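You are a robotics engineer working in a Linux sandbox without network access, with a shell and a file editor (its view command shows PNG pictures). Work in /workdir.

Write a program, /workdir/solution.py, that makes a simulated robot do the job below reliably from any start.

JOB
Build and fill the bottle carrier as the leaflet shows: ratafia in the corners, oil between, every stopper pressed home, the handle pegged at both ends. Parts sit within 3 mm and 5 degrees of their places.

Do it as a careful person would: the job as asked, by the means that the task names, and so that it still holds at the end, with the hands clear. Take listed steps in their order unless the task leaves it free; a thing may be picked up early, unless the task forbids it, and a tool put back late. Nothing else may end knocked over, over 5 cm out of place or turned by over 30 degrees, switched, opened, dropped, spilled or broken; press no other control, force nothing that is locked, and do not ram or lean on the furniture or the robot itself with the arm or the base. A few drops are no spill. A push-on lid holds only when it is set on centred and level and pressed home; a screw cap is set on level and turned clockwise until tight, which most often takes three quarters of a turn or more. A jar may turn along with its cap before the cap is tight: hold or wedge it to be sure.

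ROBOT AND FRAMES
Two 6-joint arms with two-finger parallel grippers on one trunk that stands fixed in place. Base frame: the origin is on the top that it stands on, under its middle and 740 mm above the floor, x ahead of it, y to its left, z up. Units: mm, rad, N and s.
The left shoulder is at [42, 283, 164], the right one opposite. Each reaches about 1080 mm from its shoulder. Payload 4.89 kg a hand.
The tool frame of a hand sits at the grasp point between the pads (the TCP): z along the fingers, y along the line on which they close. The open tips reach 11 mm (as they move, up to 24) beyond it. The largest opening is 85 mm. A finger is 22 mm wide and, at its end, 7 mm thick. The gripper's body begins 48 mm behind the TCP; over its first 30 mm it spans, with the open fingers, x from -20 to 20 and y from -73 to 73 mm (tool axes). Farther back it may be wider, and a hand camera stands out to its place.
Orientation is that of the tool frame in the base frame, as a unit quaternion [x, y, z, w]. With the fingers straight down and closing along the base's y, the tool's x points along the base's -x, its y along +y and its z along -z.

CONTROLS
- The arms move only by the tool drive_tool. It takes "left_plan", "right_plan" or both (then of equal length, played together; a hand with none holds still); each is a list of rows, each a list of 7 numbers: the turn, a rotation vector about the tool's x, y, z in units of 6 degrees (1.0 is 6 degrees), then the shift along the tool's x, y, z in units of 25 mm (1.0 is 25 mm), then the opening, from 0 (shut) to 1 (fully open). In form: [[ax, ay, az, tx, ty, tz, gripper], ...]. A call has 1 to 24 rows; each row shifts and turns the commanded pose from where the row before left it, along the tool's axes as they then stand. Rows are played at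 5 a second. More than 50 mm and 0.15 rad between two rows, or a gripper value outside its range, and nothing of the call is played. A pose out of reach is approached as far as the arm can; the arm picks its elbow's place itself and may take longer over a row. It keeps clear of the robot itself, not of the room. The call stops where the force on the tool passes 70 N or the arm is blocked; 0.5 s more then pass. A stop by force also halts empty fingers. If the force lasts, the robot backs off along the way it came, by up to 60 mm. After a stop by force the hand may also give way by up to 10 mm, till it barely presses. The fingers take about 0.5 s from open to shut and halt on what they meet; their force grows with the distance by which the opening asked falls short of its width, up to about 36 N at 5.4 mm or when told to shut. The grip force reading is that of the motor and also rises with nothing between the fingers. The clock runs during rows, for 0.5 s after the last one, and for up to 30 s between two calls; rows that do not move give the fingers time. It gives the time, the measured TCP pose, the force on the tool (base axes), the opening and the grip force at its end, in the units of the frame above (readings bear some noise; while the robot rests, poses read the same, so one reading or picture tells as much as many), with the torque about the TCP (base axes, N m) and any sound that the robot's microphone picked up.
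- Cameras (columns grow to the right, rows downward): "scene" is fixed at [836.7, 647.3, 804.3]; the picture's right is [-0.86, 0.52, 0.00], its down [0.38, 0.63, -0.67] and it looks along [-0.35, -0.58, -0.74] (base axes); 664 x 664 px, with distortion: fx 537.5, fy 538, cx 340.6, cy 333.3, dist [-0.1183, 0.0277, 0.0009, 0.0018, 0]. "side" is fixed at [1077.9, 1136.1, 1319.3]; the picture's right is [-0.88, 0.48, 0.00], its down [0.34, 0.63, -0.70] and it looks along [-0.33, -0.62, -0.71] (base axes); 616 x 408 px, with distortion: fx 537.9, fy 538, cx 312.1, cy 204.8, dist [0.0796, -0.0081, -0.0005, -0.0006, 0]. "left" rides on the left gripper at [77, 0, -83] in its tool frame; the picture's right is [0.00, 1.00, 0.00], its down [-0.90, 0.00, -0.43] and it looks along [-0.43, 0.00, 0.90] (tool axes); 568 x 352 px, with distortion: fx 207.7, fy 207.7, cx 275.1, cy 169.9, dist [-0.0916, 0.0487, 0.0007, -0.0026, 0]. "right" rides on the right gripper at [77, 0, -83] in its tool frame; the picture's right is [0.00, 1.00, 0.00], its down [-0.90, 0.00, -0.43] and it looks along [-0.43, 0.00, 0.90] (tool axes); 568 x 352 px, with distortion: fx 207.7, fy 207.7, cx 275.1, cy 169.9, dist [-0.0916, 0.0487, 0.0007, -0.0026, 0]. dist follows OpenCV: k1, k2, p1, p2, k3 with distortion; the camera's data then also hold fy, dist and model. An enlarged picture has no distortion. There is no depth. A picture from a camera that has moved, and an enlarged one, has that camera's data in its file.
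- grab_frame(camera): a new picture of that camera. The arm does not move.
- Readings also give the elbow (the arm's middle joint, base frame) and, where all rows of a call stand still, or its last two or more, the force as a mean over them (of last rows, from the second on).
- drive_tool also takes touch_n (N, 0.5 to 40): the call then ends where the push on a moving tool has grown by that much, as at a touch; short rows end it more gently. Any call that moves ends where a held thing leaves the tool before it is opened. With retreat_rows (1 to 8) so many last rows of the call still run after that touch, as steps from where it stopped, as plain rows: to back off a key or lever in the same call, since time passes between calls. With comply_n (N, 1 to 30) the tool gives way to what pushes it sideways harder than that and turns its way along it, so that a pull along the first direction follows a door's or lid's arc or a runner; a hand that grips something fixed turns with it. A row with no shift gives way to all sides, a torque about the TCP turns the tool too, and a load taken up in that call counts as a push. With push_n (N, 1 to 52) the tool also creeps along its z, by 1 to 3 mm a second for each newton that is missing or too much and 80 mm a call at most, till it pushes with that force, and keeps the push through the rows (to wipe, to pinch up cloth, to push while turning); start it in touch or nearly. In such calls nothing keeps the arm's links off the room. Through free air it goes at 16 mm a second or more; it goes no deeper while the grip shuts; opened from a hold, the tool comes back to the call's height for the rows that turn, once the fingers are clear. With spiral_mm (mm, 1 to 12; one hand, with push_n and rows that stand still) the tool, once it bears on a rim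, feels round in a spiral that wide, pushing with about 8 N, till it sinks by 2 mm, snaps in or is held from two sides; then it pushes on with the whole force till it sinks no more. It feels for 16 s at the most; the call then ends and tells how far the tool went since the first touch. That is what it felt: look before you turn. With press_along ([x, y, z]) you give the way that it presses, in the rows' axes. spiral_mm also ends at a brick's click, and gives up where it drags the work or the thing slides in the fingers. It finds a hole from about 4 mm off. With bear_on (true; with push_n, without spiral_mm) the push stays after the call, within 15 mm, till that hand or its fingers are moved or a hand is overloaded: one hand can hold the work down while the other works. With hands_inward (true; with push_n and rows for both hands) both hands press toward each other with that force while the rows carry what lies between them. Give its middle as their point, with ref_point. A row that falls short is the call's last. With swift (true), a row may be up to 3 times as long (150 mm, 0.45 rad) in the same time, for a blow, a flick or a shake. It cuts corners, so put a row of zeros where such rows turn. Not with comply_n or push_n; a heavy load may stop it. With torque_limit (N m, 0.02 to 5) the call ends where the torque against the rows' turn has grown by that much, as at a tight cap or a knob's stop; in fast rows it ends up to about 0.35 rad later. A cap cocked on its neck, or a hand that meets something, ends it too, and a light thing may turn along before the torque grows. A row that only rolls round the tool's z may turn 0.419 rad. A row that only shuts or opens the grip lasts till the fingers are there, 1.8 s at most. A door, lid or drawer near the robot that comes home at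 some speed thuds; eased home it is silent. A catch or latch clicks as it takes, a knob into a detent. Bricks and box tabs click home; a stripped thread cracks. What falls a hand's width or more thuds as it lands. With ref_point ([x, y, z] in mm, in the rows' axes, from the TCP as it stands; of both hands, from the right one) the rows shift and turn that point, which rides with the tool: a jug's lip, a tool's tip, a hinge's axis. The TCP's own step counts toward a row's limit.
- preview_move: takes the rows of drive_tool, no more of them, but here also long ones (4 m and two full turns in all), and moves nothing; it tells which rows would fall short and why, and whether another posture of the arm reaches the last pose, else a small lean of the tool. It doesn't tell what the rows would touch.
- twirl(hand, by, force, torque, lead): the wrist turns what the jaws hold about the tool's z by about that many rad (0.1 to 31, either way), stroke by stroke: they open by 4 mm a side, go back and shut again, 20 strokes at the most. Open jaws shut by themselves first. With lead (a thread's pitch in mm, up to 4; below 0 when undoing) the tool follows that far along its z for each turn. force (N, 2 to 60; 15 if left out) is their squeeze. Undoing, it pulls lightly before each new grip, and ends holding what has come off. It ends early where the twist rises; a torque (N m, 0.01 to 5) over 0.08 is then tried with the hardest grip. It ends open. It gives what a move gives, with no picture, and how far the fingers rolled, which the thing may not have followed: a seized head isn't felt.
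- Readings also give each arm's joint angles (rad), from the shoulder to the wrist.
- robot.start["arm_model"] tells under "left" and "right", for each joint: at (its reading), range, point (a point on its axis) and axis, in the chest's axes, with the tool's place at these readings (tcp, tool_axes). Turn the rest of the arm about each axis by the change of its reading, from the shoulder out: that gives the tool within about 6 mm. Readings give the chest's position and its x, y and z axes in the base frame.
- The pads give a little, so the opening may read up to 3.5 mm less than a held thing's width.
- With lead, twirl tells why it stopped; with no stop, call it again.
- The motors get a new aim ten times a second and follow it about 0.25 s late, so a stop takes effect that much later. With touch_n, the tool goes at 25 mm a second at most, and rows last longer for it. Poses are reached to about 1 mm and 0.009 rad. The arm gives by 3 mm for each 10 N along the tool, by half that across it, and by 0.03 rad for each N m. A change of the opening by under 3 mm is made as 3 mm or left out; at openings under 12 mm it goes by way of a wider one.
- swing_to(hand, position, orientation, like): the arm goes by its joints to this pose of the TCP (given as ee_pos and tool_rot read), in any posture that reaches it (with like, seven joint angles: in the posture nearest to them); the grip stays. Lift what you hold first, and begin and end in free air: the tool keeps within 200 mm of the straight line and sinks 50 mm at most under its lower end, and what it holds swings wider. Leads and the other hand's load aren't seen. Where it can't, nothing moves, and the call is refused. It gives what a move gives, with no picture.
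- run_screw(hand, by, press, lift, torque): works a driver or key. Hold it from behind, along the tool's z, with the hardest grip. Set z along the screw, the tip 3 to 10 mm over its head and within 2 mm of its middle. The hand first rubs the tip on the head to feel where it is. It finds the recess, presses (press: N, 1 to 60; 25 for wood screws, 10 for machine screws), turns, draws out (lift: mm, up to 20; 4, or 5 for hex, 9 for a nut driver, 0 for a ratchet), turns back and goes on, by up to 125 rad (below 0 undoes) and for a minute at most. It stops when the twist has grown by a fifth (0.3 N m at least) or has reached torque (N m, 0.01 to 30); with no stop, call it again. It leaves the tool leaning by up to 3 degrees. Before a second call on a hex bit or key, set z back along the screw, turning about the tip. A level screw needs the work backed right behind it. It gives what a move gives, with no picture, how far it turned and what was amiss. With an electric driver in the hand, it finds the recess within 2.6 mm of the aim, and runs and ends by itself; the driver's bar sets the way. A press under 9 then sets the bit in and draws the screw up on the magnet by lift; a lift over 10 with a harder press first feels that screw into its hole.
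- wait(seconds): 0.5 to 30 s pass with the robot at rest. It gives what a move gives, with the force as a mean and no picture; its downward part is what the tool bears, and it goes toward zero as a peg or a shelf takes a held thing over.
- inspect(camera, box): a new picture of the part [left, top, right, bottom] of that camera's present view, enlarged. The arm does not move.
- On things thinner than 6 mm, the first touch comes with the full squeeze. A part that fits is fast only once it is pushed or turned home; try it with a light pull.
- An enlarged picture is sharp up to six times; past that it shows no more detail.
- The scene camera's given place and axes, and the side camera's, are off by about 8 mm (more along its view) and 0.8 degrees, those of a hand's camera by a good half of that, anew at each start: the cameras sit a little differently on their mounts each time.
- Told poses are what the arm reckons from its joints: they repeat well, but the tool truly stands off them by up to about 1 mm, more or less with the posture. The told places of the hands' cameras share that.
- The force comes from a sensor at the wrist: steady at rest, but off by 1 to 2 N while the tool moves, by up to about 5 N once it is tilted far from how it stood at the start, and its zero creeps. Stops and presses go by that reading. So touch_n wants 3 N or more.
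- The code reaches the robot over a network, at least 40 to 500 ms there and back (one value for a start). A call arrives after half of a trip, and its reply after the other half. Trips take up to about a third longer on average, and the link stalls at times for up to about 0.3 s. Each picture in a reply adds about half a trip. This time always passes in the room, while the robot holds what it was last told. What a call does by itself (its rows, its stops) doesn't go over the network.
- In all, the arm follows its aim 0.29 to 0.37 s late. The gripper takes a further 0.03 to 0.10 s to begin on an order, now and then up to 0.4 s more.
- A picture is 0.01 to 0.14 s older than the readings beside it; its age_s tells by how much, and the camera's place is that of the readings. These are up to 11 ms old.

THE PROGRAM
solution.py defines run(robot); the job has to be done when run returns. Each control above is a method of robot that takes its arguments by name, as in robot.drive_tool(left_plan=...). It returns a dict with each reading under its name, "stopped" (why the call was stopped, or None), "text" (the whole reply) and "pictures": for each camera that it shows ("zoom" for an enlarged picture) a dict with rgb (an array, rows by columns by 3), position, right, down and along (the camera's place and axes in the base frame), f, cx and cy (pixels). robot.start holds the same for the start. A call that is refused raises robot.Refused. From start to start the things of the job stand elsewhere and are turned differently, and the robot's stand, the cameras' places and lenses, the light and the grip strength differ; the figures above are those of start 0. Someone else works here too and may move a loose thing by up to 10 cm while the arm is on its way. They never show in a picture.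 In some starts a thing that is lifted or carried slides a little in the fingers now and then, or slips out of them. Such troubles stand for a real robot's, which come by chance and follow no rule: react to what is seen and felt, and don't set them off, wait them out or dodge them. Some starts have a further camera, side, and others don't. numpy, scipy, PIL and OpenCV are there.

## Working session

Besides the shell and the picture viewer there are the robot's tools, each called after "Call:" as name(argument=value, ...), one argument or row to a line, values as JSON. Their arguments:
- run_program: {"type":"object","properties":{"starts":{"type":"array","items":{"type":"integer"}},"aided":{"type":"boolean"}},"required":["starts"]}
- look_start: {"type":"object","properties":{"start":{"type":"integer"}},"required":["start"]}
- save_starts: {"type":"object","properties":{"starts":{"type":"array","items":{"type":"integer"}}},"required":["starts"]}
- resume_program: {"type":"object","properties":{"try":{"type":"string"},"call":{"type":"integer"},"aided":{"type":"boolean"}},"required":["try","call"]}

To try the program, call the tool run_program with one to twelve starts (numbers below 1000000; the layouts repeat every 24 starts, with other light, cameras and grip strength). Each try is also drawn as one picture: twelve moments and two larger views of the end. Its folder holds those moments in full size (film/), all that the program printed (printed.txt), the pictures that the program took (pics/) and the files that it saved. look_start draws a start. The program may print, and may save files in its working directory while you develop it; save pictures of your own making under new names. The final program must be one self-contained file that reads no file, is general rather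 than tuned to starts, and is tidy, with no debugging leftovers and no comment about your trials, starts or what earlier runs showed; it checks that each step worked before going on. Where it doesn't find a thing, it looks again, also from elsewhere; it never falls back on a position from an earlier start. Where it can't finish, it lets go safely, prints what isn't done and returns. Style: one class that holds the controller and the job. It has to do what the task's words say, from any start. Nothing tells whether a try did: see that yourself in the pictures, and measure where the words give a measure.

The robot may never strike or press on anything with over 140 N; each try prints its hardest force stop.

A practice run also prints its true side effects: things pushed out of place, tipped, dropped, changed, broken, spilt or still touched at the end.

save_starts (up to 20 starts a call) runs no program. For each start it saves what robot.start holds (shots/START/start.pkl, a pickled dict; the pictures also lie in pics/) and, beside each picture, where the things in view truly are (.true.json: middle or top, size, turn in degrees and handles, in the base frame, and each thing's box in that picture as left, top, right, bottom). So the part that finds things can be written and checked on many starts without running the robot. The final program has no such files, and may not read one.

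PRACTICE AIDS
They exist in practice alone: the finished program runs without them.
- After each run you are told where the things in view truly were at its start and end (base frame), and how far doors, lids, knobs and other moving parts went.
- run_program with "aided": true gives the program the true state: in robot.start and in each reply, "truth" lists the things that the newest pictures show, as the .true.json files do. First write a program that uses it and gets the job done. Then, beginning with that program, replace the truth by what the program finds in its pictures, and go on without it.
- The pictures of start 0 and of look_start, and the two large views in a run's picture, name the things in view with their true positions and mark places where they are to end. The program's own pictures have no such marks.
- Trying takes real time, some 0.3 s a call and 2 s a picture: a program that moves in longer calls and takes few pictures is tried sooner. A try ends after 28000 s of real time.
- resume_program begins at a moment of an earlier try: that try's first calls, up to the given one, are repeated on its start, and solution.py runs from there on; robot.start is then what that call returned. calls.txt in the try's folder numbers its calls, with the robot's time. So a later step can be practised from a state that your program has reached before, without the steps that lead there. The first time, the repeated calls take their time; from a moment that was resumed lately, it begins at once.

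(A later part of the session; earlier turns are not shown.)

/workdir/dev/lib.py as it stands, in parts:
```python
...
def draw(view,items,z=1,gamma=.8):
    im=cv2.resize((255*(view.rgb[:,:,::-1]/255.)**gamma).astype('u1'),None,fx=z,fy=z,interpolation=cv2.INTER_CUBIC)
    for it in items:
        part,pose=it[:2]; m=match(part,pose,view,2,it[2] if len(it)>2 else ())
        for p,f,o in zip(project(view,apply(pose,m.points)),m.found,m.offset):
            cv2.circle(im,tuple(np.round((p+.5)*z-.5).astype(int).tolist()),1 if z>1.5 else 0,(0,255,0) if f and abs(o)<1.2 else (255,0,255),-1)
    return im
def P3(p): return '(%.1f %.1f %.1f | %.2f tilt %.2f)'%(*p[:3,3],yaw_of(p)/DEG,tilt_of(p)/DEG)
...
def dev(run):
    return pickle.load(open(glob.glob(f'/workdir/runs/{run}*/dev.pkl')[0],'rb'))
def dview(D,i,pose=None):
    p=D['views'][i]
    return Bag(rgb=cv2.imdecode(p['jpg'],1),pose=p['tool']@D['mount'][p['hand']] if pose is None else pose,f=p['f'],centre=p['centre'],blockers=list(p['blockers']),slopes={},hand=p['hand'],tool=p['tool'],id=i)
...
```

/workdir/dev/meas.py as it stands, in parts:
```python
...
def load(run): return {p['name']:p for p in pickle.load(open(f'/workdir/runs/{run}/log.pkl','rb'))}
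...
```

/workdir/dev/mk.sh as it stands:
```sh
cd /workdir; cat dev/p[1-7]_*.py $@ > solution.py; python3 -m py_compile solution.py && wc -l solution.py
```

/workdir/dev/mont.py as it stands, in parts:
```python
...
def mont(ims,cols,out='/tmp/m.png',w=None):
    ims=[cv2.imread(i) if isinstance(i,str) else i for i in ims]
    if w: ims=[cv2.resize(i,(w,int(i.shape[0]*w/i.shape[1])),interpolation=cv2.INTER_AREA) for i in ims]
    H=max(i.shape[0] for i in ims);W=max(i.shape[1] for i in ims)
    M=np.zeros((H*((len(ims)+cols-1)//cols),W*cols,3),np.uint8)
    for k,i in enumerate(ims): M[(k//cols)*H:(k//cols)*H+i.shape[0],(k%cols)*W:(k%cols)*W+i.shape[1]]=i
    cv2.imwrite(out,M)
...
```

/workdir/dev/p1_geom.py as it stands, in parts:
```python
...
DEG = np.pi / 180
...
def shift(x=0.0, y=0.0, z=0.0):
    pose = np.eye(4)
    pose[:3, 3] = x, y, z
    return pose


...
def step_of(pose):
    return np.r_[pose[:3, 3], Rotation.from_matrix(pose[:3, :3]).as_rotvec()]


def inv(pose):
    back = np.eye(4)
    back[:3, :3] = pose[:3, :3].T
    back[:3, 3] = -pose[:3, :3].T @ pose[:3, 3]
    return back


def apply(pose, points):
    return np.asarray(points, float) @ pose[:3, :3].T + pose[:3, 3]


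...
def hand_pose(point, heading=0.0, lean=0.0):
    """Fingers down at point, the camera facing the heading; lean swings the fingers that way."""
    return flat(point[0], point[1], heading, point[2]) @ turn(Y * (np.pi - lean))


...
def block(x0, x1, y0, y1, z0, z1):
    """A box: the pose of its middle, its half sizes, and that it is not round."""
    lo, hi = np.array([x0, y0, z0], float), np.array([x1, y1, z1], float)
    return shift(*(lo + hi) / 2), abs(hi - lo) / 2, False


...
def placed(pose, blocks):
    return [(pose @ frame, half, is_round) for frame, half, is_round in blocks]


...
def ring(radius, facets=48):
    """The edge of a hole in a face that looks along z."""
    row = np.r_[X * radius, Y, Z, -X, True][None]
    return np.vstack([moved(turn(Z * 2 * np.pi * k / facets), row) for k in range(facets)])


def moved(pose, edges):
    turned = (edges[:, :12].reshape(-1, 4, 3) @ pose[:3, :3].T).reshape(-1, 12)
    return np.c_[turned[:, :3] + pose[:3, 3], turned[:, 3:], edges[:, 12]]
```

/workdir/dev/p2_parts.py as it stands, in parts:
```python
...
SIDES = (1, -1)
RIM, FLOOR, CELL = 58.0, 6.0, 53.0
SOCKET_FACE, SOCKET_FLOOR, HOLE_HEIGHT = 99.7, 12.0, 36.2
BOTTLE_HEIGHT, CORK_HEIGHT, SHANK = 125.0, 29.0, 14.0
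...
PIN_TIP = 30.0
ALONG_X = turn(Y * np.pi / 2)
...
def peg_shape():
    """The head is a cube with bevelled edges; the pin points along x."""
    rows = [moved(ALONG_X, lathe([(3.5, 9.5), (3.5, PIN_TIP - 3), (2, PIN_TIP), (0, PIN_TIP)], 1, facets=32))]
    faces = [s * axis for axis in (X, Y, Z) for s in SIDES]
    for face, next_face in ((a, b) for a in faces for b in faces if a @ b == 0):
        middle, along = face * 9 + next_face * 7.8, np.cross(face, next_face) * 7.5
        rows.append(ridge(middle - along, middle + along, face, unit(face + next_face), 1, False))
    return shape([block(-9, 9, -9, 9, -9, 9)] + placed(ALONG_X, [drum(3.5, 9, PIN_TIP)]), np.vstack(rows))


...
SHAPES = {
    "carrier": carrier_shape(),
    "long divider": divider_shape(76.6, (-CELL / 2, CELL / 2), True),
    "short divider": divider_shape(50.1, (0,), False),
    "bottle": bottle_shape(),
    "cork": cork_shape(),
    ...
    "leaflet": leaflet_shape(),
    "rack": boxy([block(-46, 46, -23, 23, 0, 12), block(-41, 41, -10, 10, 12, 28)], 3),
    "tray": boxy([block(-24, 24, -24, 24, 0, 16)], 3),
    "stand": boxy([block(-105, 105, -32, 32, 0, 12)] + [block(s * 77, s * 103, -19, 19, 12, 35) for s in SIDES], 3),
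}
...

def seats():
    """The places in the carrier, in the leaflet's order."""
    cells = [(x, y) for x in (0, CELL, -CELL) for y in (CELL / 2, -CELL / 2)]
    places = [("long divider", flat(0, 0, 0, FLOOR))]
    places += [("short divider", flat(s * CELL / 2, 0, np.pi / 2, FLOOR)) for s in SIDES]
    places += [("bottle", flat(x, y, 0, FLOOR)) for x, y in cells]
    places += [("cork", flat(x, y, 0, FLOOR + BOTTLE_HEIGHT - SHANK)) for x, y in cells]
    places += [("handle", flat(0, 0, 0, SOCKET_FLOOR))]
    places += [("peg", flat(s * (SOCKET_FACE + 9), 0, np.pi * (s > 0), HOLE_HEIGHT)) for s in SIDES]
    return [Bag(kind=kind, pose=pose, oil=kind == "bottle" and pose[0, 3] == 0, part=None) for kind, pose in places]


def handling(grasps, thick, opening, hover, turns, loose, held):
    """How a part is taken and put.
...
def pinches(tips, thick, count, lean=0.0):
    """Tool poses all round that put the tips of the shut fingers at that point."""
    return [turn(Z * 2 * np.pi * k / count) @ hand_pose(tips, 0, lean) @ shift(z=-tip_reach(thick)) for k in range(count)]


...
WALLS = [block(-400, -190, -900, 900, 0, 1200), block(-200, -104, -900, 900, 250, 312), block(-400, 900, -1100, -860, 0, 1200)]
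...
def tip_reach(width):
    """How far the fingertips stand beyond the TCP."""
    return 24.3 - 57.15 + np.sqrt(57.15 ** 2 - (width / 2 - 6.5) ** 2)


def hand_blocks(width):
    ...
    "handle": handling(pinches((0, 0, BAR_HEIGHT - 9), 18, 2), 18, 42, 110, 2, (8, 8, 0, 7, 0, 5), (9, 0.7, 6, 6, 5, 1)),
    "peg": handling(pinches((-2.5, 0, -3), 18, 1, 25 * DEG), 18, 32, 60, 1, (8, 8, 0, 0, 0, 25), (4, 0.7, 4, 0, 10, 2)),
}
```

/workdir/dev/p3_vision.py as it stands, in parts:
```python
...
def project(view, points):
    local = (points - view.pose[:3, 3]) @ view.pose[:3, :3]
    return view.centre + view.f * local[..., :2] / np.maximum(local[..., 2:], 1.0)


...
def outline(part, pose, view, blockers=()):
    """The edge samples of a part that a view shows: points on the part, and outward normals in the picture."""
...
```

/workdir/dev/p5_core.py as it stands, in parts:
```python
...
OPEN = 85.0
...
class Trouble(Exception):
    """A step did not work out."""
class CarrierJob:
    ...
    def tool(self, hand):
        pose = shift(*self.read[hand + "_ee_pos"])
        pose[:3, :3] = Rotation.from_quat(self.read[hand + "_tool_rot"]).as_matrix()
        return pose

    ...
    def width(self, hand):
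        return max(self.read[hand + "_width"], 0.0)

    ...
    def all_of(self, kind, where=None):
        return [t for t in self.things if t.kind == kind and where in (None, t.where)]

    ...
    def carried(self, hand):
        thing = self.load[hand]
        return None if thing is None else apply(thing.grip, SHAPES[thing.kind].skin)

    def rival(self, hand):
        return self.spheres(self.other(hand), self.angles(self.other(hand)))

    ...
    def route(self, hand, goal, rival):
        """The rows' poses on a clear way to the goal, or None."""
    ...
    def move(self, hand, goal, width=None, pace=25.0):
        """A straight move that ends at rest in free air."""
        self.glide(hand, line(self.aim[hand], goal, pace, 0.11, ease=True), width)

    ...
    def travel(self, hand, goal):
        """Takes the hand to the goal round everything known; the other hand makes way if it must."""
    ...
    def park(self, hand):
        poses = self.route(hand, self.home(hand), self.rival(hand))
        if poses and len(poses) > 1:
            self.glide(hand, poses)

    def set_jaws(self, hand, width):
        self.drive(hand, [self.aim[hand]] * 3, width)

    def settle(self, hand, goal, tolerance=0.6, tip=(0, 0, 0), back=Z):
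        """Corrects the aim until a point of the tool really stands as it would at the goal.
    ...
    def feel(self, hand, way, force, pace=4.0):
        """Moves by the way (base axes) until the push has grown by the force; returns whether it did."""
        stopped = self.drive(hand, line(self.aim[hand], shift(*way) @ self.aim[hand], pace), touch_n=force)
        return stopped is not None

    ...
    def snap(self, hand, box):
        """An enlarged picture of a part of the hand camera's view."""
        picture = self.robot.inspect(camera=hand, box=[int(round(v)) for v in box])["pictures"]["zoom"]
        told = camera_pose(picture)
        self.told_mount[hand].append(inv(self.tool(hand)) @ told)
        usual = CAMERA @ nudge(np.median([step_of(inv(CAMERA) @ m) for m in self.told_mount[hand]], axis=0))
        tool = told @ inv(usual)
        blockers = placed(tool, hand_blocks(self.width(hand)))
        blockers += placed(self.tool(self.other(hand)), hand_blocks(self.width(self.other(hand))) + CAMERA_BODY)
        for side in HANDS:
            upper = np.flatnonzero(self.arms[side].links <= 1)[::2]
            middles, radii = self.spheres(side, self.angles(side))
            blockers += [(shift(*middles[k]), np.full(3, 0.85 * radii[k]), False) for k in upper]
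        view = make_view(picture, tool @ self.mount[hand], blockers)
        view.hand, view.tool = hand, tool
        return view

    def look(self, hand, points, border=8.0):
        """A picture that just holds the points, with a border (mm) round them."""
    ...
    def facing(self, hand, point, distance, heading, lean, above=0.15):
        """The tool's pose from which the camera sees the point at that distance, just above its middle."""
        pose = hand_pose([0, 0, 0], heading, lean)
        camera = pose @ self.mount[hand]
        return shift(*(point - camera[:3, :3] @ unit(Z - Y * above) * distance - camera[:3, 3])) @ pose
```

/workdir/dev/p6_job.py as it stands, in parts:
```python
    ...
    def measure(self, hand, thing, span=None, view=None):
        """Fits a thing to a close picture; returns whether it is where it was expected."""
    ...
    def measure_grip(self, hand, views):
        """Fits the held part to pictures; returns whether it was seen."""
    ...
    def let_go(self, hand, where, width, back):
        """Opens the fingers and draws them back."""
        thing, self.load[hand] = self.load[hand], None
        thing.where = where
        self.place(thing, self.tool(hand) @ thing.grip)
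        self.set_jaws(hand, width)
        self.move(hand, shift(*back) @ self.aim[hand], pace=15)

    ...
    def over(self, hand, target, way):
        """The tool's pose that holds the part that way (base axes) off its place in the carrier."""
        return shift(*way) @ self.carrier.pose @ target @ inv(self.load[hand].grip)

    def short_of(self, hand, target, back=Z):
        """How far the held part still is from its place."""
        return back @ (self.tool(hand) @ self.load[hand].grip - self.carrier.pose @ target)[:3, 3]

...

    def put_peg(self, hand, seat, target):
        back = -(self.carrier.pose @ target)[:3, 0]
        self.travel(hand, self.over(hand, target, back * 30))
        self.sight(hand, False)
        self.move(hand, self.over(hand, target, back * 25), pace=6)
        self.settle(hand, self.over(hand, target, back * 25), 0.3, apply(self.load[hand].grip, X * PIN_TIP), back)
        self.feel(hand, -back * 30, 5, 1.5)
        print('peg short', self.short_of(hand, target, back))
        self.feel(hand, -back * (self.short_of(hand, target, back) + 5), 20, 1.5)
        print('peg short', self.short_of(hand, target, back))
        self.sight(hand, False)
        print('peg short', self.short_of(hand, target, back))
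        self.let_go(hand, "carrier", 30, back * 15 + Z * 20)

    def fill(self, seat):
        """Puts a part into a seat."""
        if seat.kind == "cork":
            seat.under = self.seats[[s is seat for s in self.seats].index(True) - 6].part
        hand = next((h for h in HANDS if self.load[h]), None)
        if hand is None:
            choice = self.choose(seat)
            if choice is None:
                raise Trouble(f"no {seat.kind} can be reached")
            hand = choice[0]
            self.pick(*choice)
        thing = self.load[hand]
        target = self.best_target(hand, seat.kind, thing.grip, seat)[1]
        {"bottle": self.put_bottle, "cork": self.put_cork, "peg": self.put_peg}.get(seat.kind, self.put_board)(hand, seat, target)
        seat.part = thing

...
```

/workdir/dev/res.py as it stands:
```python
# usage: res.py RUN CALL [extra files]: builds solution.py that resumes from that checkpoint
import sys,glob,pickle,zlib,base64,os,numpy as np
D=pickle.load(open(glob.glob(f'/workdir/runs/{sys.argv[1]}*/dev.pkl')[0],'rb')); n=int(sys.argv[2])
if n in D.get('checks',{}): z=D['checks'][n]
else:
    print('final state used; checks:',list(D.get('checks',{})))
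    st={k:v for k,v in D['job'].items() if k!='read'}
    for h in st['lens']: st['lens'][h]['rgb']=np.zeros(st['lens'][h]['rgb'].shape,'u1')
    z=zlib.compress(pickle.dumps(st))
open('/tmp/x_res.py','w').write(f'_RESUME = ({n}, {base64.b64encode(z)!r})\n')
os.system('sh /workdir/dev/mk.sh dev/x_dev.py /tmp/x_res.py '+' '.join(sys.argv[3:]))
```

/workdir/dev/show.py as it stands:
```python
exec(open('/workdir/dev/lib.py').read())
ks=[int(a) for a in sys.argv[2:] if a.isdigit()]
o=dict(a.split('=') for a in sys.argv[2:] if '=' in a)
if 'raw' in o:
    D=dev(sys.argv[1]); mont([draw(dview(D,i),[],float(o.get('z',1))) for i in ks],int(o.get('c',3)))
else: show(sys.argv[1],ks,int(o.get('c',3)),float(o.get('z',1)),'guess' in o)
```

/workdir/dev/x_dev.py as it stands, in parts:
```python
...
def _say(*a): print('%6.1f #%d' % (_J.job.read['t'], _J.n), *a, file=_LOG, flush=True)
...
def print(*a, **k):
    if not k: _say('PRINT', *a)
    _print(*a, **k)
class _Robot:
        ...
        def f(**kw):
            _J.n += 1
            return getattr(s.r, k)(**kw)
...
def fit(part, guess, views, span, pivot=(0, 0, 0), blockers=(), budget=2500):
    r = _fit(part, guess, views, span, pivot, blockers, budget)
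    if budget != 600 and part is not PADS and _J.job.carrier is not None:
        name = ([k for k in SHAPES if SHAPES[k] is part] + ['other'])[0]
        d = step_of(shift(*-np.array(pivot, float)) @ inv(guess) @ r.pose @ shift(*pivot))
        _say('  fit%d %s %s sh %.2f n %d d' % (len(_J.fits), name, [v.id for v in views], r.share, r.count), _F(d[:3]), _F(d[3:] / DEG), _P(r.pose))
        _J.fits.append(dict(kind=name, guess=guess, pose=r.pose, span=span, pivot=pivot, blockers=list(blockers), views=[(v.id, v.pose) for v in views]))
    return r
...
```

```bash
cd /workdir; cut -c1-230 runs/018_start3/log.txt | grep -v '^  *[~^]' | head -70
```

```text
 958.9 #426 CHECK
 977.4 #431   drive right {} w 85.0 -> 85.2 (561.7 -13.5 286.4|-20.0 t29.9) F [-0.9 -2.2 -2.4]  
 977.4 #431   watch True (561.7 -13.5 286.4|-20.0 t29.9)
 977.4 #433   fit0 carrier [0] sh 0.97 n 222 d [-0.6 -0.4 0.0] [0.0 0.0 0.1] (436.9 37.8 0.0|92.3 t0.0)
 977.4 #434   fit1 carrier [2] sh 0.66 n 216 d [0.5 0.1 0.4] [0.0 -0.0 0.0] (436.7 38.4 0.4|92.4 t0.0)
 977.4 #434   fit2 handle [1, 2] sh 0.90 n 259 d [-0.4 0.2 0.0] [-0.2 0.1 0.1] (436.8 37.8 79.6|92.5 t0.2)
 981.3 #437   fit3 carrier [3] sh 0.95 n 208 d [0.1 0.0 0.0] [0.0 0.0 -0.0] (436.8 38.0 0.0|92.3 t0.0)
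 981.3 #438   fit4 carrier [5] sh 0.62 n 195 d [0.4 0.0 0.3] [0.0 -0.0 0.0] (436.7 38.4 0.3|92.3 t0.0)
 981.3 #438   fit5 handle [4, 5] sh 0.91 n 263 d [0.1 -0.2 -0.1] [0.1 -0.1 -0.1] (436.9 39.1 64.1|92.4 t0.4)
 988.7 #441   settle [0.3 0.4 -0.4] [0.07 -0.04 -0.10] [0.02 0.05 0.07]
 990.9 #442   drive left {'touch_n': 4} w None -> 17.7 (436.9 39.0 230.8|92.4 t0.2) F [0.1 1.6 -1.0]  
 994.4 #443   drive left {'touch_n': 8} w None -> 17.7 (437.0 38.6 190.4|92.4 t0.2) F [-0.1 1.2 0.7] stopped in row 12 (left hand): the force on the tool changed by as much as was asked; the  
 994.4 #443   short 0.20
 996.2 #444   drive left {} w 30 -> 30.4 (436.1 39.3 190.3|92.4 t0.2) F [-0.9 1.0 -0.4]  
 998.9 #445 CHECK
 998.9 #445 PICK left peg (614.6 34.8 9.0|89.8 t0.0) heading 90 cpu 2
1000.7 #446   drive left {} w 32 -> 30.4 (436.4 38.9 259.8|92.4 t0.2) F [-0.5 1.1 -0.7]  
1017.4 #451   fit6 peg [6] sh 0.91 n 118 d [-0.6 0.3 0.0] [0.0 0.0 0.7] (614.3 34.2 9.0|90.5 t0.0)
1020.2 #452   settle  [-0.21 -0.14 0.46] [-0.06 0.08 -0.14]
1022.6 #453   drive left {'touch_n': 6} w None -> 30.4 (614.5 21.4 27.9|-89.7 t25.1) F [0.7 0.9 -0.5]  
1022.6 #453   settle  [-0.11 0.06 -0.03] [-0.06 0.08 -0.14]
1024.4 #454   drive left {} w 0 -> 18.0 (614.6 21.4 28.0|-89.7 t25.1) F [0.7 0.9 -0.7]  
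1026.7 #455 CHECK
1040.2 #460   fit7 carrier [7] sh 0.64 n 23 d [1.5 -0.0 0.0] [0.0 0.0 -0.2] (436.8 39.4 0.0|92.1 t0.0)
1040.2 #460   fit8 peg [8] sh 0.93 n 98 d [5.6 -0.1 -3.6] [-0.0 -2.7 0.2] (431.5 170.8 33.5|-87.3 t2.8)
1043.4 #461   settle  [0.41 -0.17 -0.12] [-0.10 0.04 -0.01]
1046.3 #462   drive left {'touch_n': 5} w None -> 18.0 (431.6 178.8 58.8|91.8 t22.3) F [-1.5 2.7 -0.6] stopped in row 10 (left hand): the force on the tool changed by as much as was asked; the  
1046.3 #462   short 13.22
1046.3 #462 PRINT peg short 13.223088793747031
1046.3 #462   short 13.22
1049.9 #463   drive left {'touch_n': 20} w None -> 18.0 (432.1 162.1 57.5|91.9 t21.8) F [-1.1 5.4 -6.1]  
1049.9 #463   short -3.32
1049.9 #463 PRINT peg short -3.315823557069484
1049.9 #465   fit9 carrier [9] sh 0.56 n 25 d [-1.7 -0.4 0.0] [0.0 0.0 0.3] (437.2 37.8 0.0|92.5 t0.0)
1049.9 #465   fit10 peg [10] sh 0.98 n 88 d [-0.4 -0.0 -1.3] [-0.0 -6.1 -0.2] (432.6 144.1 34.3|-88.0 t5.6)
1049.9 #465   short -2.20
1049.9 #465 PRINT peg short -2.204367621370108
1053.6 #466   drive left {} w 30 -> 29.9 (432.6 161.1 57.2|91.8 t21.9) F [-1.2 2.9 0.0]  
1055.7 #467 CHECK
1055.7 #467 PICK left peg (560.0 101.3 9.0|95.5 t0.0) heading 96 cpu 3
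1057.4 #468   drive left {} w 32 -> 32.8 (432.0 176.1 79.7|91.8 t22.7) F [-1.8 2.6 0.1]  
1068.4 #471   fit11 peg [11] sh 0.93 n 120 d [-0.2 0.5 0.0] [0.0 0.0 0.5] (559.6 101.1 9.0|96.0 t0.0)
1071.2 #472   settle  [0.27 -0.28 0.23] [0.05 -0.05 -0.14]
1073.6 #473   drive left {'touch_n': 6} w None -> 32.8 (560.7 88.4 28.3|-84.1 t25.0) F [1.3 1.0 0.0]  
1073.6 #473   settle  [0.18 -0.20 0.28] [0.12 0.03 -0.16]
1075.3 #474   drive left {} w 0 -> 0.0 (560.7 88.4 28.4|-84.1 t24.9) F [1.4 0.9 -0.1]  
1075.3 #474 Traceback (most recent call last):
  File "solution.py", line 1491, in run
    j.work()
  File "solution.py", line 1420, in work
    self.fill(seat)
  File "solution.py", line 1460, in new
    r = old(s, *a, **k)
  File "solution.py", line 1407, in fill
    self.pick(*choice)
  File "solution.py", line 1460, in new
    r = old(s, *a, **k)
  File "solution.py", line 1460, in new
    r = old(s, *a, **k)
  File "solution.py", line 1260, in pick
    raise Trouble(f"the fingers did not close on the {thing.kind}")
<run_path>.Trouble: the fingers did not close on the peg
```

```bash
cd /workdir; python3 dev/show.py 018 6 7 8 10 c=2 z=1.5
```

```text
(no output)
```

View /tmp/m.png

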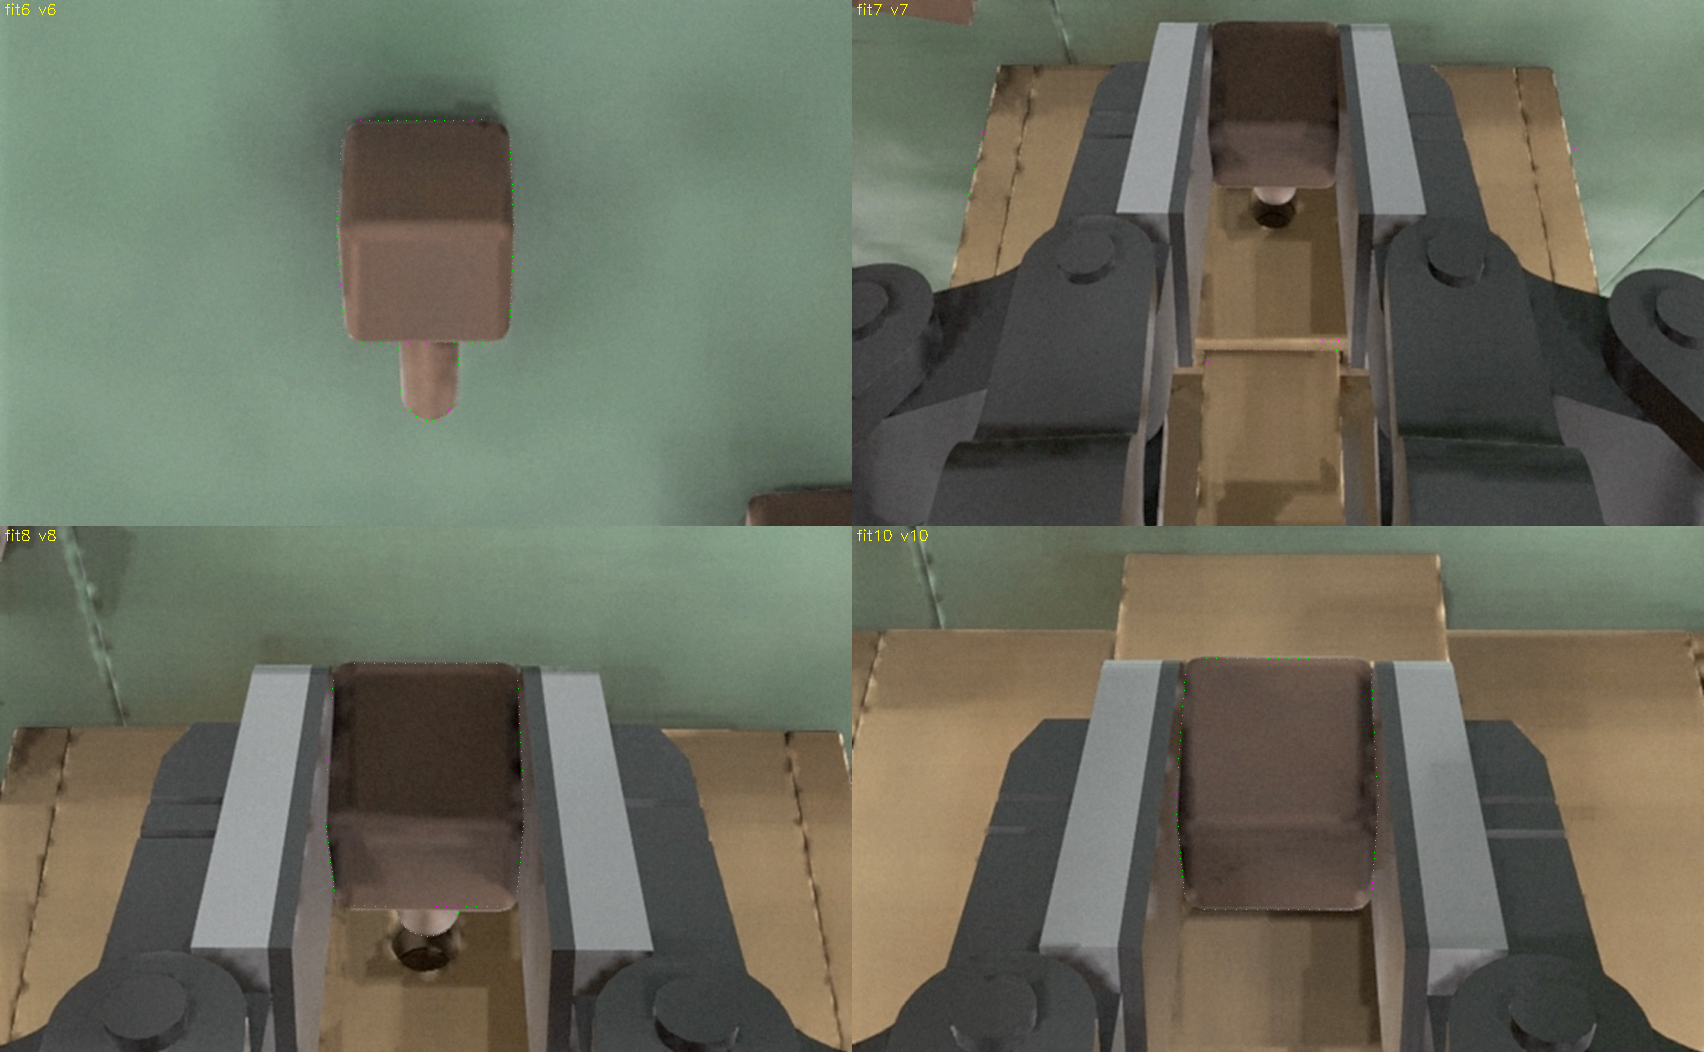

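```bash
cd /workdir; python3 - <<'E'
exec(open('/workdir/dev/lib.py').read())
D=dev('018'); f=D['fits'][8]; v=dview(D,*f['views'][0])
print(P3(f['guess']),v.f)
im=cv2.resize((255*(v.rgb[:,:,::-1]/255.)**.6).astype('u1'),None,fx=4,fy=4,interpolation=cv2.INTER_CUBIC)
def put(P,col):
    for p in project(v,P): cv2.circle(im,tuple(np.round((p+.5)*4-.5).astype(int).tolist()),1,col,-1)
v.blockers=[]
pts,_=outline(SHAPES['peg'],f['guess'],v); put(apply(f['guess'],pts),(0,255,0))
C=D['fits'][3]['pose']
put(apply(C@shift(SOCKET_FACE,0,HOLE_HEIGHT)@ALONG_X,ring(3.8)[:,:3]),(255,255,0))
t=tip_reach(18)
for s in SIDES:
    put(apply(v.tool,np.linspace((11,s*9,t),(11,s*9,t-37),30)),(0,0,255))
cv2.imwrite('/tmp/m.png',im[250:1350,600:1700])
E
```

```text
(431.3 176.7 36.8 | -87.53 tilt 0.08) 901.1
```

View /tmp/m.png

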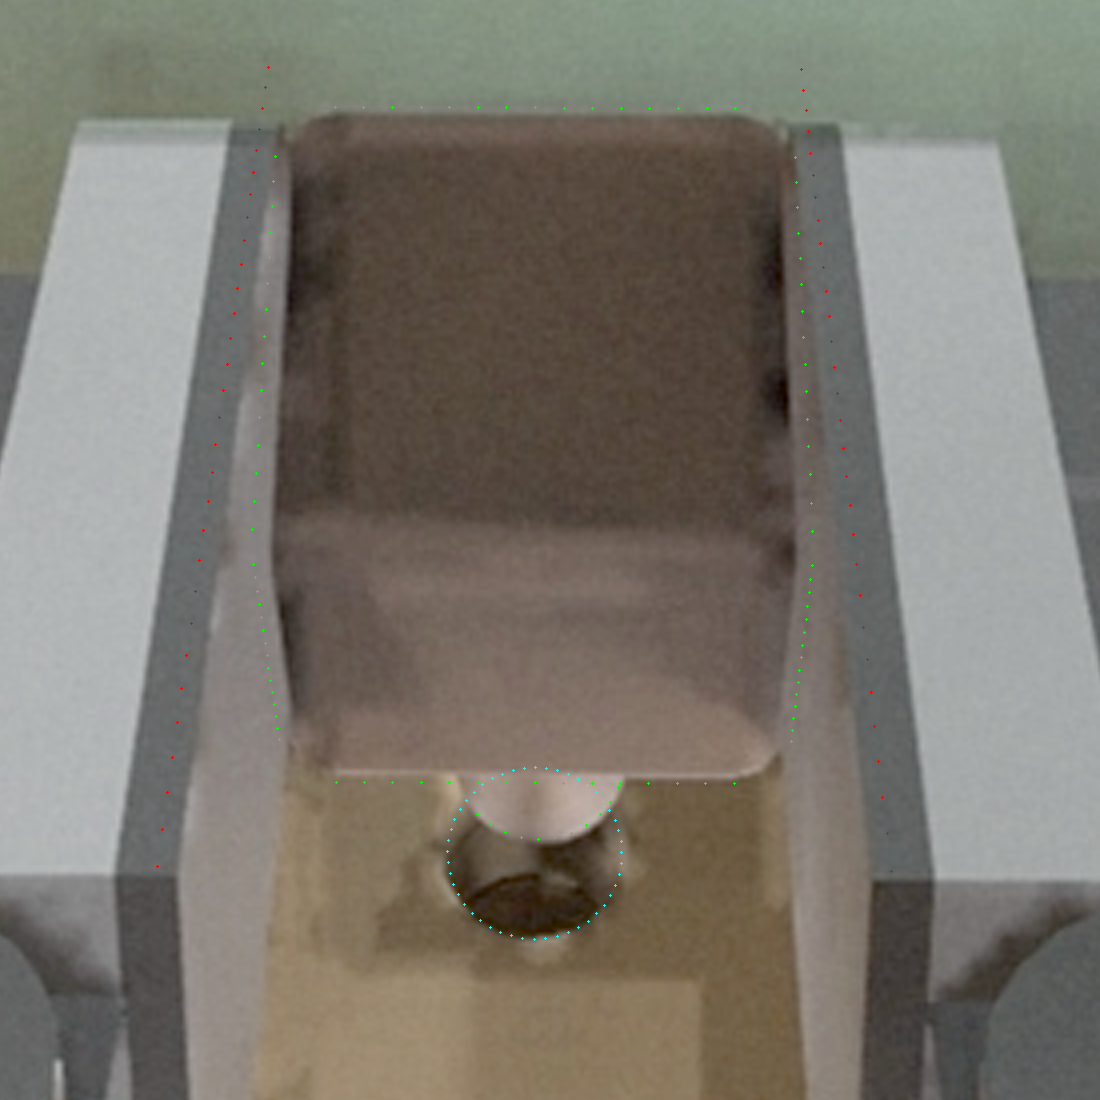

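```bash
cd /workdir; cat > /tmp/x_hold.py <<'E'
def _patch(j): j.walls = WALLS
def _work(self):
    for kind, hand, k in (('rack', 'right', 1), ('tray', 'left', 0), ('stand', 'left', 0)):
        hs = self.all_of(kind); mid = np.mean([t.pose[:3, 3] for t in hs], axis=0)
        self.set_jaws(hand, OPEN)
        n = 0
        for head in (180, 135, -135, 90, -90, 45, -45):
            pose = self.facing(hand, mid + Z * 15, 300, head * DEG, 25 * DEG)
            if n < 2 and self.route(hand, pose, self.rival(hand)):
                self.travel(hand, pose); self.look(hand, np.vstack([apply(t.pose, SHAPES[kind].skin) for t in hs]), 12); n += 1
        self.set_jaws(hand, 0)
        t = hs[k]
        for p in {'rack': [(0, 0), (0, 22), (-38, 0)], 'tray': [(0, 0)], 'stand': [(0, 0), (90, 0)]}[kind]:
            try:
                self.travel(hand, t.pose @ hand_pose([*p, 75]))
                self.feel(hand, -Z * 50, 3, 1.5)
                _say('TOP', kind, p, self.tool(hand)[2, 3] - tip_reach(0))
                self.move(hand, shift(z=40) @ self.aim[hand])
            except Trouble as e: _say(e)
        self.park(hand)
CarrierJob.work = _work
E
python3 dev/res.py 018 445 /tmp/x_hold.py
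```

```text
1516 solution.py
```

Call:
resume_program(
  try="018_start3",
  call=445,
)

```text
start 3: the program ran to its end; ended at 1151 s after 47 calls; force stops 0; side effects: none; picture: runs/019_start3/film.png
truly, at the start (base frame, mm): wooden bottle carrier middle [438.0, 37.0, 29.0], turned 93.0 degrees; long divider middle [365.0, -185.0, 37.0], turned 83.0 degrees; short divider middle [454.0, -196.0, 37.0], turned 83.0 degrees; short divider middle [410.0, -190.0, 37.0], turned 83.0 degrees; small ratafia bottle middle [584.0, -93.0, 63.0], turned -86.0 degrees; small oil bottle middle [519.0, -201.0, 63.0], turned 101.0 degrees; small ratafia bottle middle [532.0, -291.0, 63.0], turned 94.0 degrees; small ratafia bottle middle [498.0, 220.0, 63.0], turned 105.0 degrees; small oil bottle middle [480.0, 348.0, 63.0], turned 89.0 degrees; small ratafia bottle middle [611.0, 246.0, 63.0], turned 83.0 degrees; carrier handle middle [464.0, 475.0, 100.0], turned 178.0 degrees; handle peg middle [615.0, 45.0, 9.0], turned -90.0 degrees; handle peg middle [559.0, 111.0, 9.0], turned -84.0 degrees; cork stopper middle [368.0, 191.0, 21.0], turned 75.0 degrees; cork stopper middle [381.0, 237.0, 21.0], turned 75.0 degrees; cork stopper middle [393.0, 284.0, 21.0], turned 75.0 degrees
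truly, at the end (base frame, mm): wooden bottle carrier middle [437.0, 38.0, 29.0], turned 92.0 degrees; long divider middle [437.0, 38.0, 31.0], turned 92.0 degrees; short divider middle [437.0, 12.0, 31.0], turned 2.0 degrees; short divider middle [435.0, 65.0, 31.0], turned -178.0 degrees; small ratafia bottle middle [466.0, -15.0, 69.0], turned -143.0 degrees; small oil bottle middle [463.0, 40.0, 69.0], turned 133.0 degrees; small ratafia bottle middle [414.0, -15.0, 69.0], turned 157.0 degrees; small ratafia bottle middle [462.0, 93.0, 69.0], turned 108.0 degrees; small oil bottle middle [412.0, 36.0, 69.0], turned 61.0 degrees; small ratafia bottle middle [409.0, 89.0, 69.0], turned 25.0 degrees; carrier handle middle [437.0, 38.0, 100.0], turned 92.0 degrees; handle peg middle [615.0, 45.0, 9.0], turned -90.0 degrees; handle peg middle [559.0, 111.0, 9.0], turned -84.0 degrees; cork stopper middle [414.0, -15.0, 132.0], turned 70.0 degrees; cork stopper middle [462.0, 93.0, 132.0], turned -59.0 degrees; cork stopper middle [412.0, 36.0, 132.0], turned 141.0 degrees
```

```bash
cd /workdir; grep -v drive runs/019_start3/log.txt | cut -c1-200; python3 - <<'E'
exec(open('/workdir/dev/lib.py').read())
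D=dev('019'); ims=[]
for i in D['views']:
    v=dview(D,i); im=draw(v,[],1.4,.6)
    for t in D['things']:
        if t.kind in ('rack','tray','stand'):
            for p in project(v,apply(t.pose,outline(SHAPES[t.kind],t.pose,v)[0])): cv2.circle(im,tuple(np.round(p*1.4).astype(int).tolist()),1,(0,255,0),-1)
    ims.append(im)
mont(ims,2)
E
```

```text
1019.6 #453 TOP rack (0, 0) 23.8708444937757
1031.3 #457 TOP rack (0, 22) 11.770844493775705
1043.0 #460 TOP rack (-38, 0) 23.9708444937757
1094.4 #474 TOP tray (0, 0) 17.8708444937757
1129.5 #486 TOP stand (0, 0) 11.570844493775702
1140.5 #489 TOP stand (90, 0) 29.770844493775705
```

View /tmp/m.png

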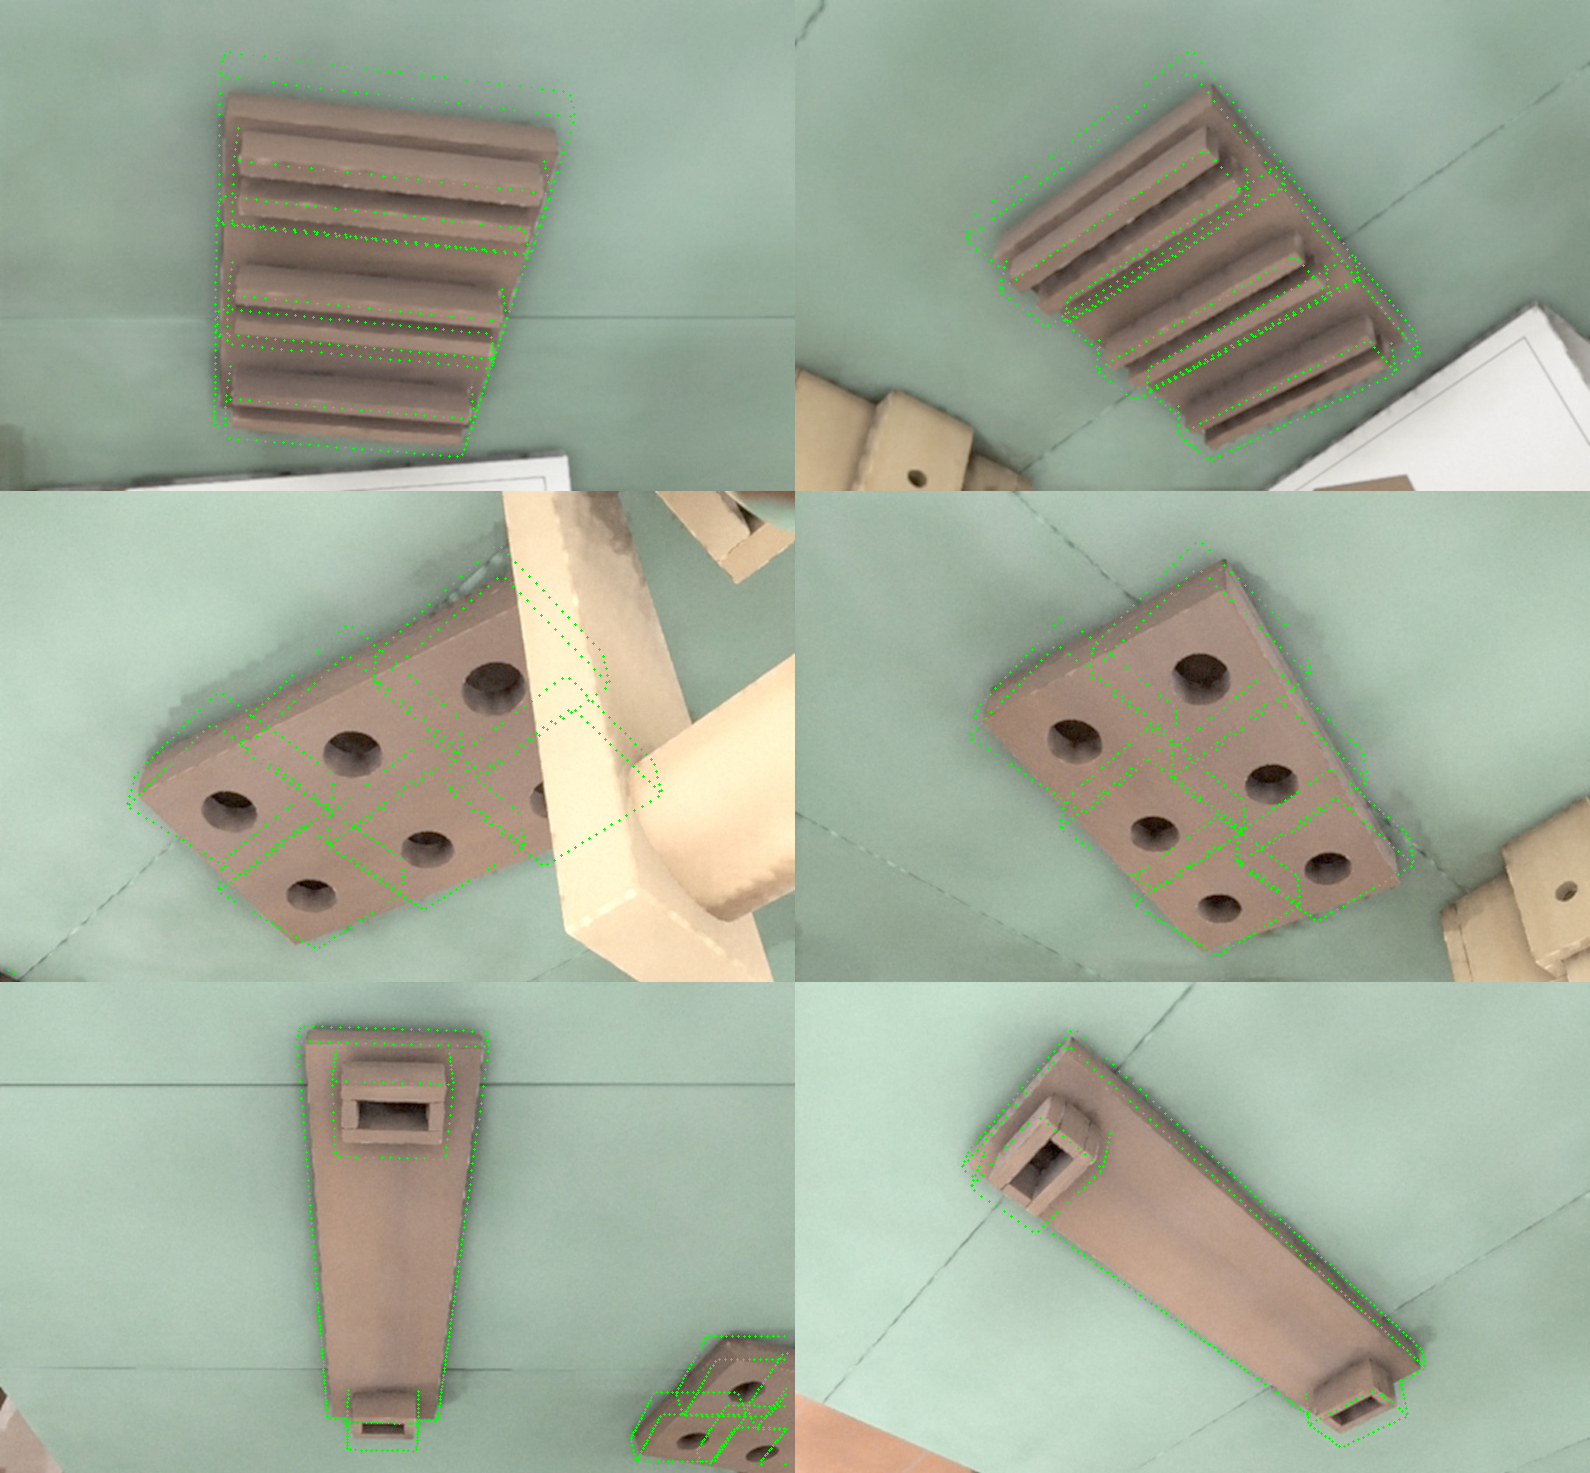

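```bash
cd /workdir; python3 - <<'E'
p='dev/p2_parts.py'; s=open(p).read()
s=s.replace("block(-41, 41, -10, 10, 12, 28)","block(-41, 41, -10, 10, 12, 24)").replace("block(-24, 24, -24, 24, 0, 16)","block(-24, 24, -24, 24, 0, 18)").replace("block(s * 77, s * 103, -19, 19, 12, 35)","block(s * 79, s * 100, -17, 17, 12, 30)")
s=s.replace("99.7, 12.0, 36.2","99.7, 12.0, 36.0")
s=s.replace("face * 9 + next_face * 7.8","face * 9 + next_face * 7.5")
s=s.replace('''"peg": handling(pinches((-2.5, 0, -3), 18, 1, 25 * DEG), 18, 32, 60, 1, (8, 8, 0, 0, 0, 25), (4, 0.7, 4, 0, 10, 2)),''','''"peg": handling([pinches((-2.5, 0, -3), 18, 1, lean * DEG)[0] for lean in (25, 17)], 18, 32, 60, 1,
                    (8, 8, 0, 0, 0, 25), (0, 0.7, 5, 0, 10, 2)),''')
open(p,'w').write(s)
p='dev/p5_core.py'; s=open(p).read()
s=s.replace("blockers = placed(tool, hand_blocks(self.width(hand)))\n","blockers = placed(tool, hand_blocks(self.width(hand) - 2.4 * bool(self.load[hand])))\n")
open(p,'w').write(s)
E
python3 - <<'E'
exec(open('/workdir/dev/lib.py').read())
D=dev('018')
for k in (8,10):
  f=D['fits'][k]; v=dview(D,*f['views'][0]); v.blockers=placed(v.tool,hand_blocks(15.6))
  g=v.tool@inv(dview(D,8).tool)@D['fits'][8]['guess']
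  for span in ((0,.7,5,0,10,2),(4,.7,5,0,10,2),(0,.7,5,0,0,2)):
    r=fit(SHAPES['peg'],g,[v],np.array(span)*[1,1,1,DEG,DEG,DEG],f['pivot'],f['blockers']); d=step_of(inv(g)@r.pose)
    print(k,span,round(r.share,2),r.count,d[:3].round(2),(d[3:]/DEG).round(1),np.sqrt(np.diag(r.covariance)).round(3), 'tip',(apply(r.pose,X*30)-apply(g,X*30)).round(2))
for k in (6,11):
  f=D['fits'][k]; v=dview(D,*f['views'][0]); r=fit(SHAPES['peg'],f['guess'],[v],f['span']); print(r.share,P3(r.pose),P3(f['pose']))
E
```

```text
8 (0, 0.7, 5, 0, 10, 2) 0.86 37 [0.01 0.07 0.06] [-0.  -0.1  0. ] [0.   0.52 0.12 0.   0.01 0.02] tip [ 0.08 -0.01  0.14]
8 (4, 0.7, 5, 0, 10, 2) 0.93 42 [ 2.13  0.09 -1.22] [ 0.  -1.2 -0.1] [0.69 0.52 0.47 0.   0.01 0.02] tip [ 0.15 -2.12 -0.59]
8 (0, 0.7, 5, 0, 0, 2) 0.88 38 [-0.    0.08  0.09] [0. 0. 0.] [0.   0.52 0.07 0.   0.   0.02] tip [0.08 0.01 0.09]
10 (0, 0.7, 5, 0, 10, 2) 1.0 30 [ 0.65 -0.06 -0.08] [-0.  -7.2 -0.3] [0.   0.7  1.66 0.   0.09 0.02] tip [-0.16 -0.63  3.66]
10 (4, 0.7, 5, 0, 10, 2) 1.0 30 [-1.23 -0.13  0.97] [ 0.  -2.4 -0.6] [1.27 0.7  3.09 0.   0.13 0.02] tip [-0.47  1.11  2.32]
10 (0, 0.7, 5, 0, 0, 2) 1.0 30 [-0.   -0.01 -0.02] [-0.  0. -0.] [0.   0.7  0.08 0.   0.   0.03] tip [-0.02  0.   -0.02]
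0.9224806201550387 (614.3 34.2 9.0 | 90.48 tilt 0.00) (614.3 34.2 9.0 | 90.49 tilt 0.00)
0.9302325581395349 (559.6 100.9 9.0 | 96.07 tilt 0.00) (559.6 101.1 9.0 | 96.02 tilt 0.00)
```

```bash
cd /workdir; python3 - <<'E'
p='dev/p2_parts.py'; s=open(p).read()
s=s.replace('''

def seats():''','''
# A peg's hole, about the place of the peg.
HOLE = Bag(blocks=[], tone=None, edges=moved(shift(x=9) @ inv(ALONG_X), ring(3.85)))


def seats():''')
open(p,'w').write(s)
p='dev/p6_job.py'; s=open(p).read()
a=s.index("    def put_peg("); b=s.index("    def fill(")
s=s[:a]+'''    def put_peg(self, hand, seat, target):
        peg, outward = self.load[hand], lambda: -(self.carrier.pose @ target)[:3, 0]
        self.travel(hand, self.over(hand, target, outward() * 60 + Z * 150))
        if not self.measure(hand, self.carrier):
            raise Trouble("the carrier is not where it was")
        back = outward()
        self.travel(hand, self.over(hand, target, back * 36))
        place = self.carrier.pose @ target
        view = self.look(hand, np.vstack([apply(self.tool(hand), self.carried(hand)), apply(place, X * 9)]), 10)
        hole = fit(HOLE, place, [view], [2, 3, 0, 0, 0, 0], blockers=placed(self.tool(hand) @ peg.grip, SHAPES["peg"].blocks))
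        if not self.measure_grip(hand, [view]) or hole.share < 0.5:
            raise Trouble("the peg or its hole was not seen")
        self.place(self.carrier, hole.pose @ inv(target))
        self.move(hand, self.over(hand, target, back * 25), pace=6)
        self.settle(hand, self.over(hand, target, back * 25), 0.4, apply(peg.grip, X * PIN_TIP), back)
        for force in (4, 8, 15, 25):
            self.feel(hand, -back * (self.short_of(hand, target, back) + 2 + force / 4), force, 1.5)
            print('peg short', force, self.short_of(hand, target, back))
            self.look(hand, np.vstack([apply(self.tool(hand), self.carried(hand)), apply(place, X * 9)]), 25)
        self.let_go(hand, "carrier", 30, back * 15 + Z * 20)

'''+s[b:]
open(p,'w').write(s)
E
python3 dev/res.py 018 455
```

```text
1506 solution.py
```

Call:
resume_program(
  try="018_start3",
  call=455,
)

```text
start 3: the program ran to its end; ended at 1062 s after 17 calls; force stops 0; side effects: none; picture: runs/020_start3/film.png
truly, at the start (base frame, mm): wooden bottle carrier middle [438.0, 37.0, 29.0], turned 93.0 degrees; long divider middle [365.0, -185.0, 37.0], turned 83.0 degrees; short divider middle [454.0, -196.0, 37.0], turned 83.0 degrees; short divider middle [410.0, -190.0, 37.0], turned 83.0 degrees; small ratafia bottle middle [584.0, -93.0, 63.0], turned -86.0 degrees; small oil bottle middle [519.0, -201.0, 63.0], turned 101.0 degrees; small ratafia bottle middle [532.0, -291.0, 63.0], turned 94.0 degrees; small ratafia bottle middle [498.0, 220.0, 63.0], turned 105.0 degrees; small oil bottle middle [480.0, 348.0, 63.0], turned 89.0 degrees; small ratafia bottle middle [611.0, 246.0, 63.0], turned 83.0 degrees; carrier handle middle [464.0, 475.0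, 100.0], turned 178.0 degrees; handle peg middle [615.0, 45.0, 9.0], turned -90.0 degrees; handle peg middle [559.0, 111.0, 9.0], turned -84.0 degrees; cork stopper middle [368.0, 191.0, 21.0], turned 75.0 degrees; cork stopper middle [381.0, 237.0, 21.0], turned 75.0 degrees; cork stopper middle [393.0, 284.0, 21.0], turned 75.0 degrees
truly, at the end (base frame, mm): wooden bottle carrier middle [437.0, 28.0, 29.0], turned 92.0 degrees; long divider middle [437.0, 29.0, 31.0], turned 92.0 degrees; short divider middle [438.0, 2.0, 31.0], turned 2.0 degrees; short divider middle [436.0, 55.0, 31.0], turned -178.0 degrees; small ratafia bottle middle [467.0, -26.0, 69.0], turned -143.0 degrees; small oil bottle middle [464.0, 30.0, 69.0], turned 133.0 degrees; small ratafia bottle middle [414.0, -26.0, 69.0], turned 157.0 degrees; small ratafia bottle middle [463.0, 83.0, 69.0], turned 108.0 degrees; small oil bottle middle [412.0, 26.0, 69.0], turned 61.0 degrees; small ratafia bottle middle [410.0, 80.0, 69.0], turned 25.0 degrees; carrier handle middle [437.0, 28.0, 100.0], turned 92.0 degrees; handle peg middle [433.0, 127.0, 35.0], turned 92.0 degrees; handle peg middle [559.0, 111.0, 9.0], turned -84.0 degrees; cork stopper middle [414.0, -26.0, 132.0], turned 70.0 degrees; cork stopper middle [463.0, 83.0, 132.0], turned -59.0 degrees; cork stopper middle [412.0, 26.0, 132.0], turned 141.0 degrees
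peg short 4 1.682927657396072
peg short 8 0.776249124519218
peg short 15 -3.2222723923800505
peg short 25 -8.383456335932438
Traceback (most recent call last):
  File "solution.py", line 1502, in run
    j.work()
    ~~~~~~^^
  File "solution.py", line 1431, in work
    self.fill(seat)
    ~~~~~~~~~^^^^^^
  File "solution.py", line 1471, in new
    r = old(s, *a, **k)
  File "solution.py", line 1416, in fill
    raise Trouble(f"no {seat.kind} can be reached")
<run_path>.Trouble: no peg can be reached
```

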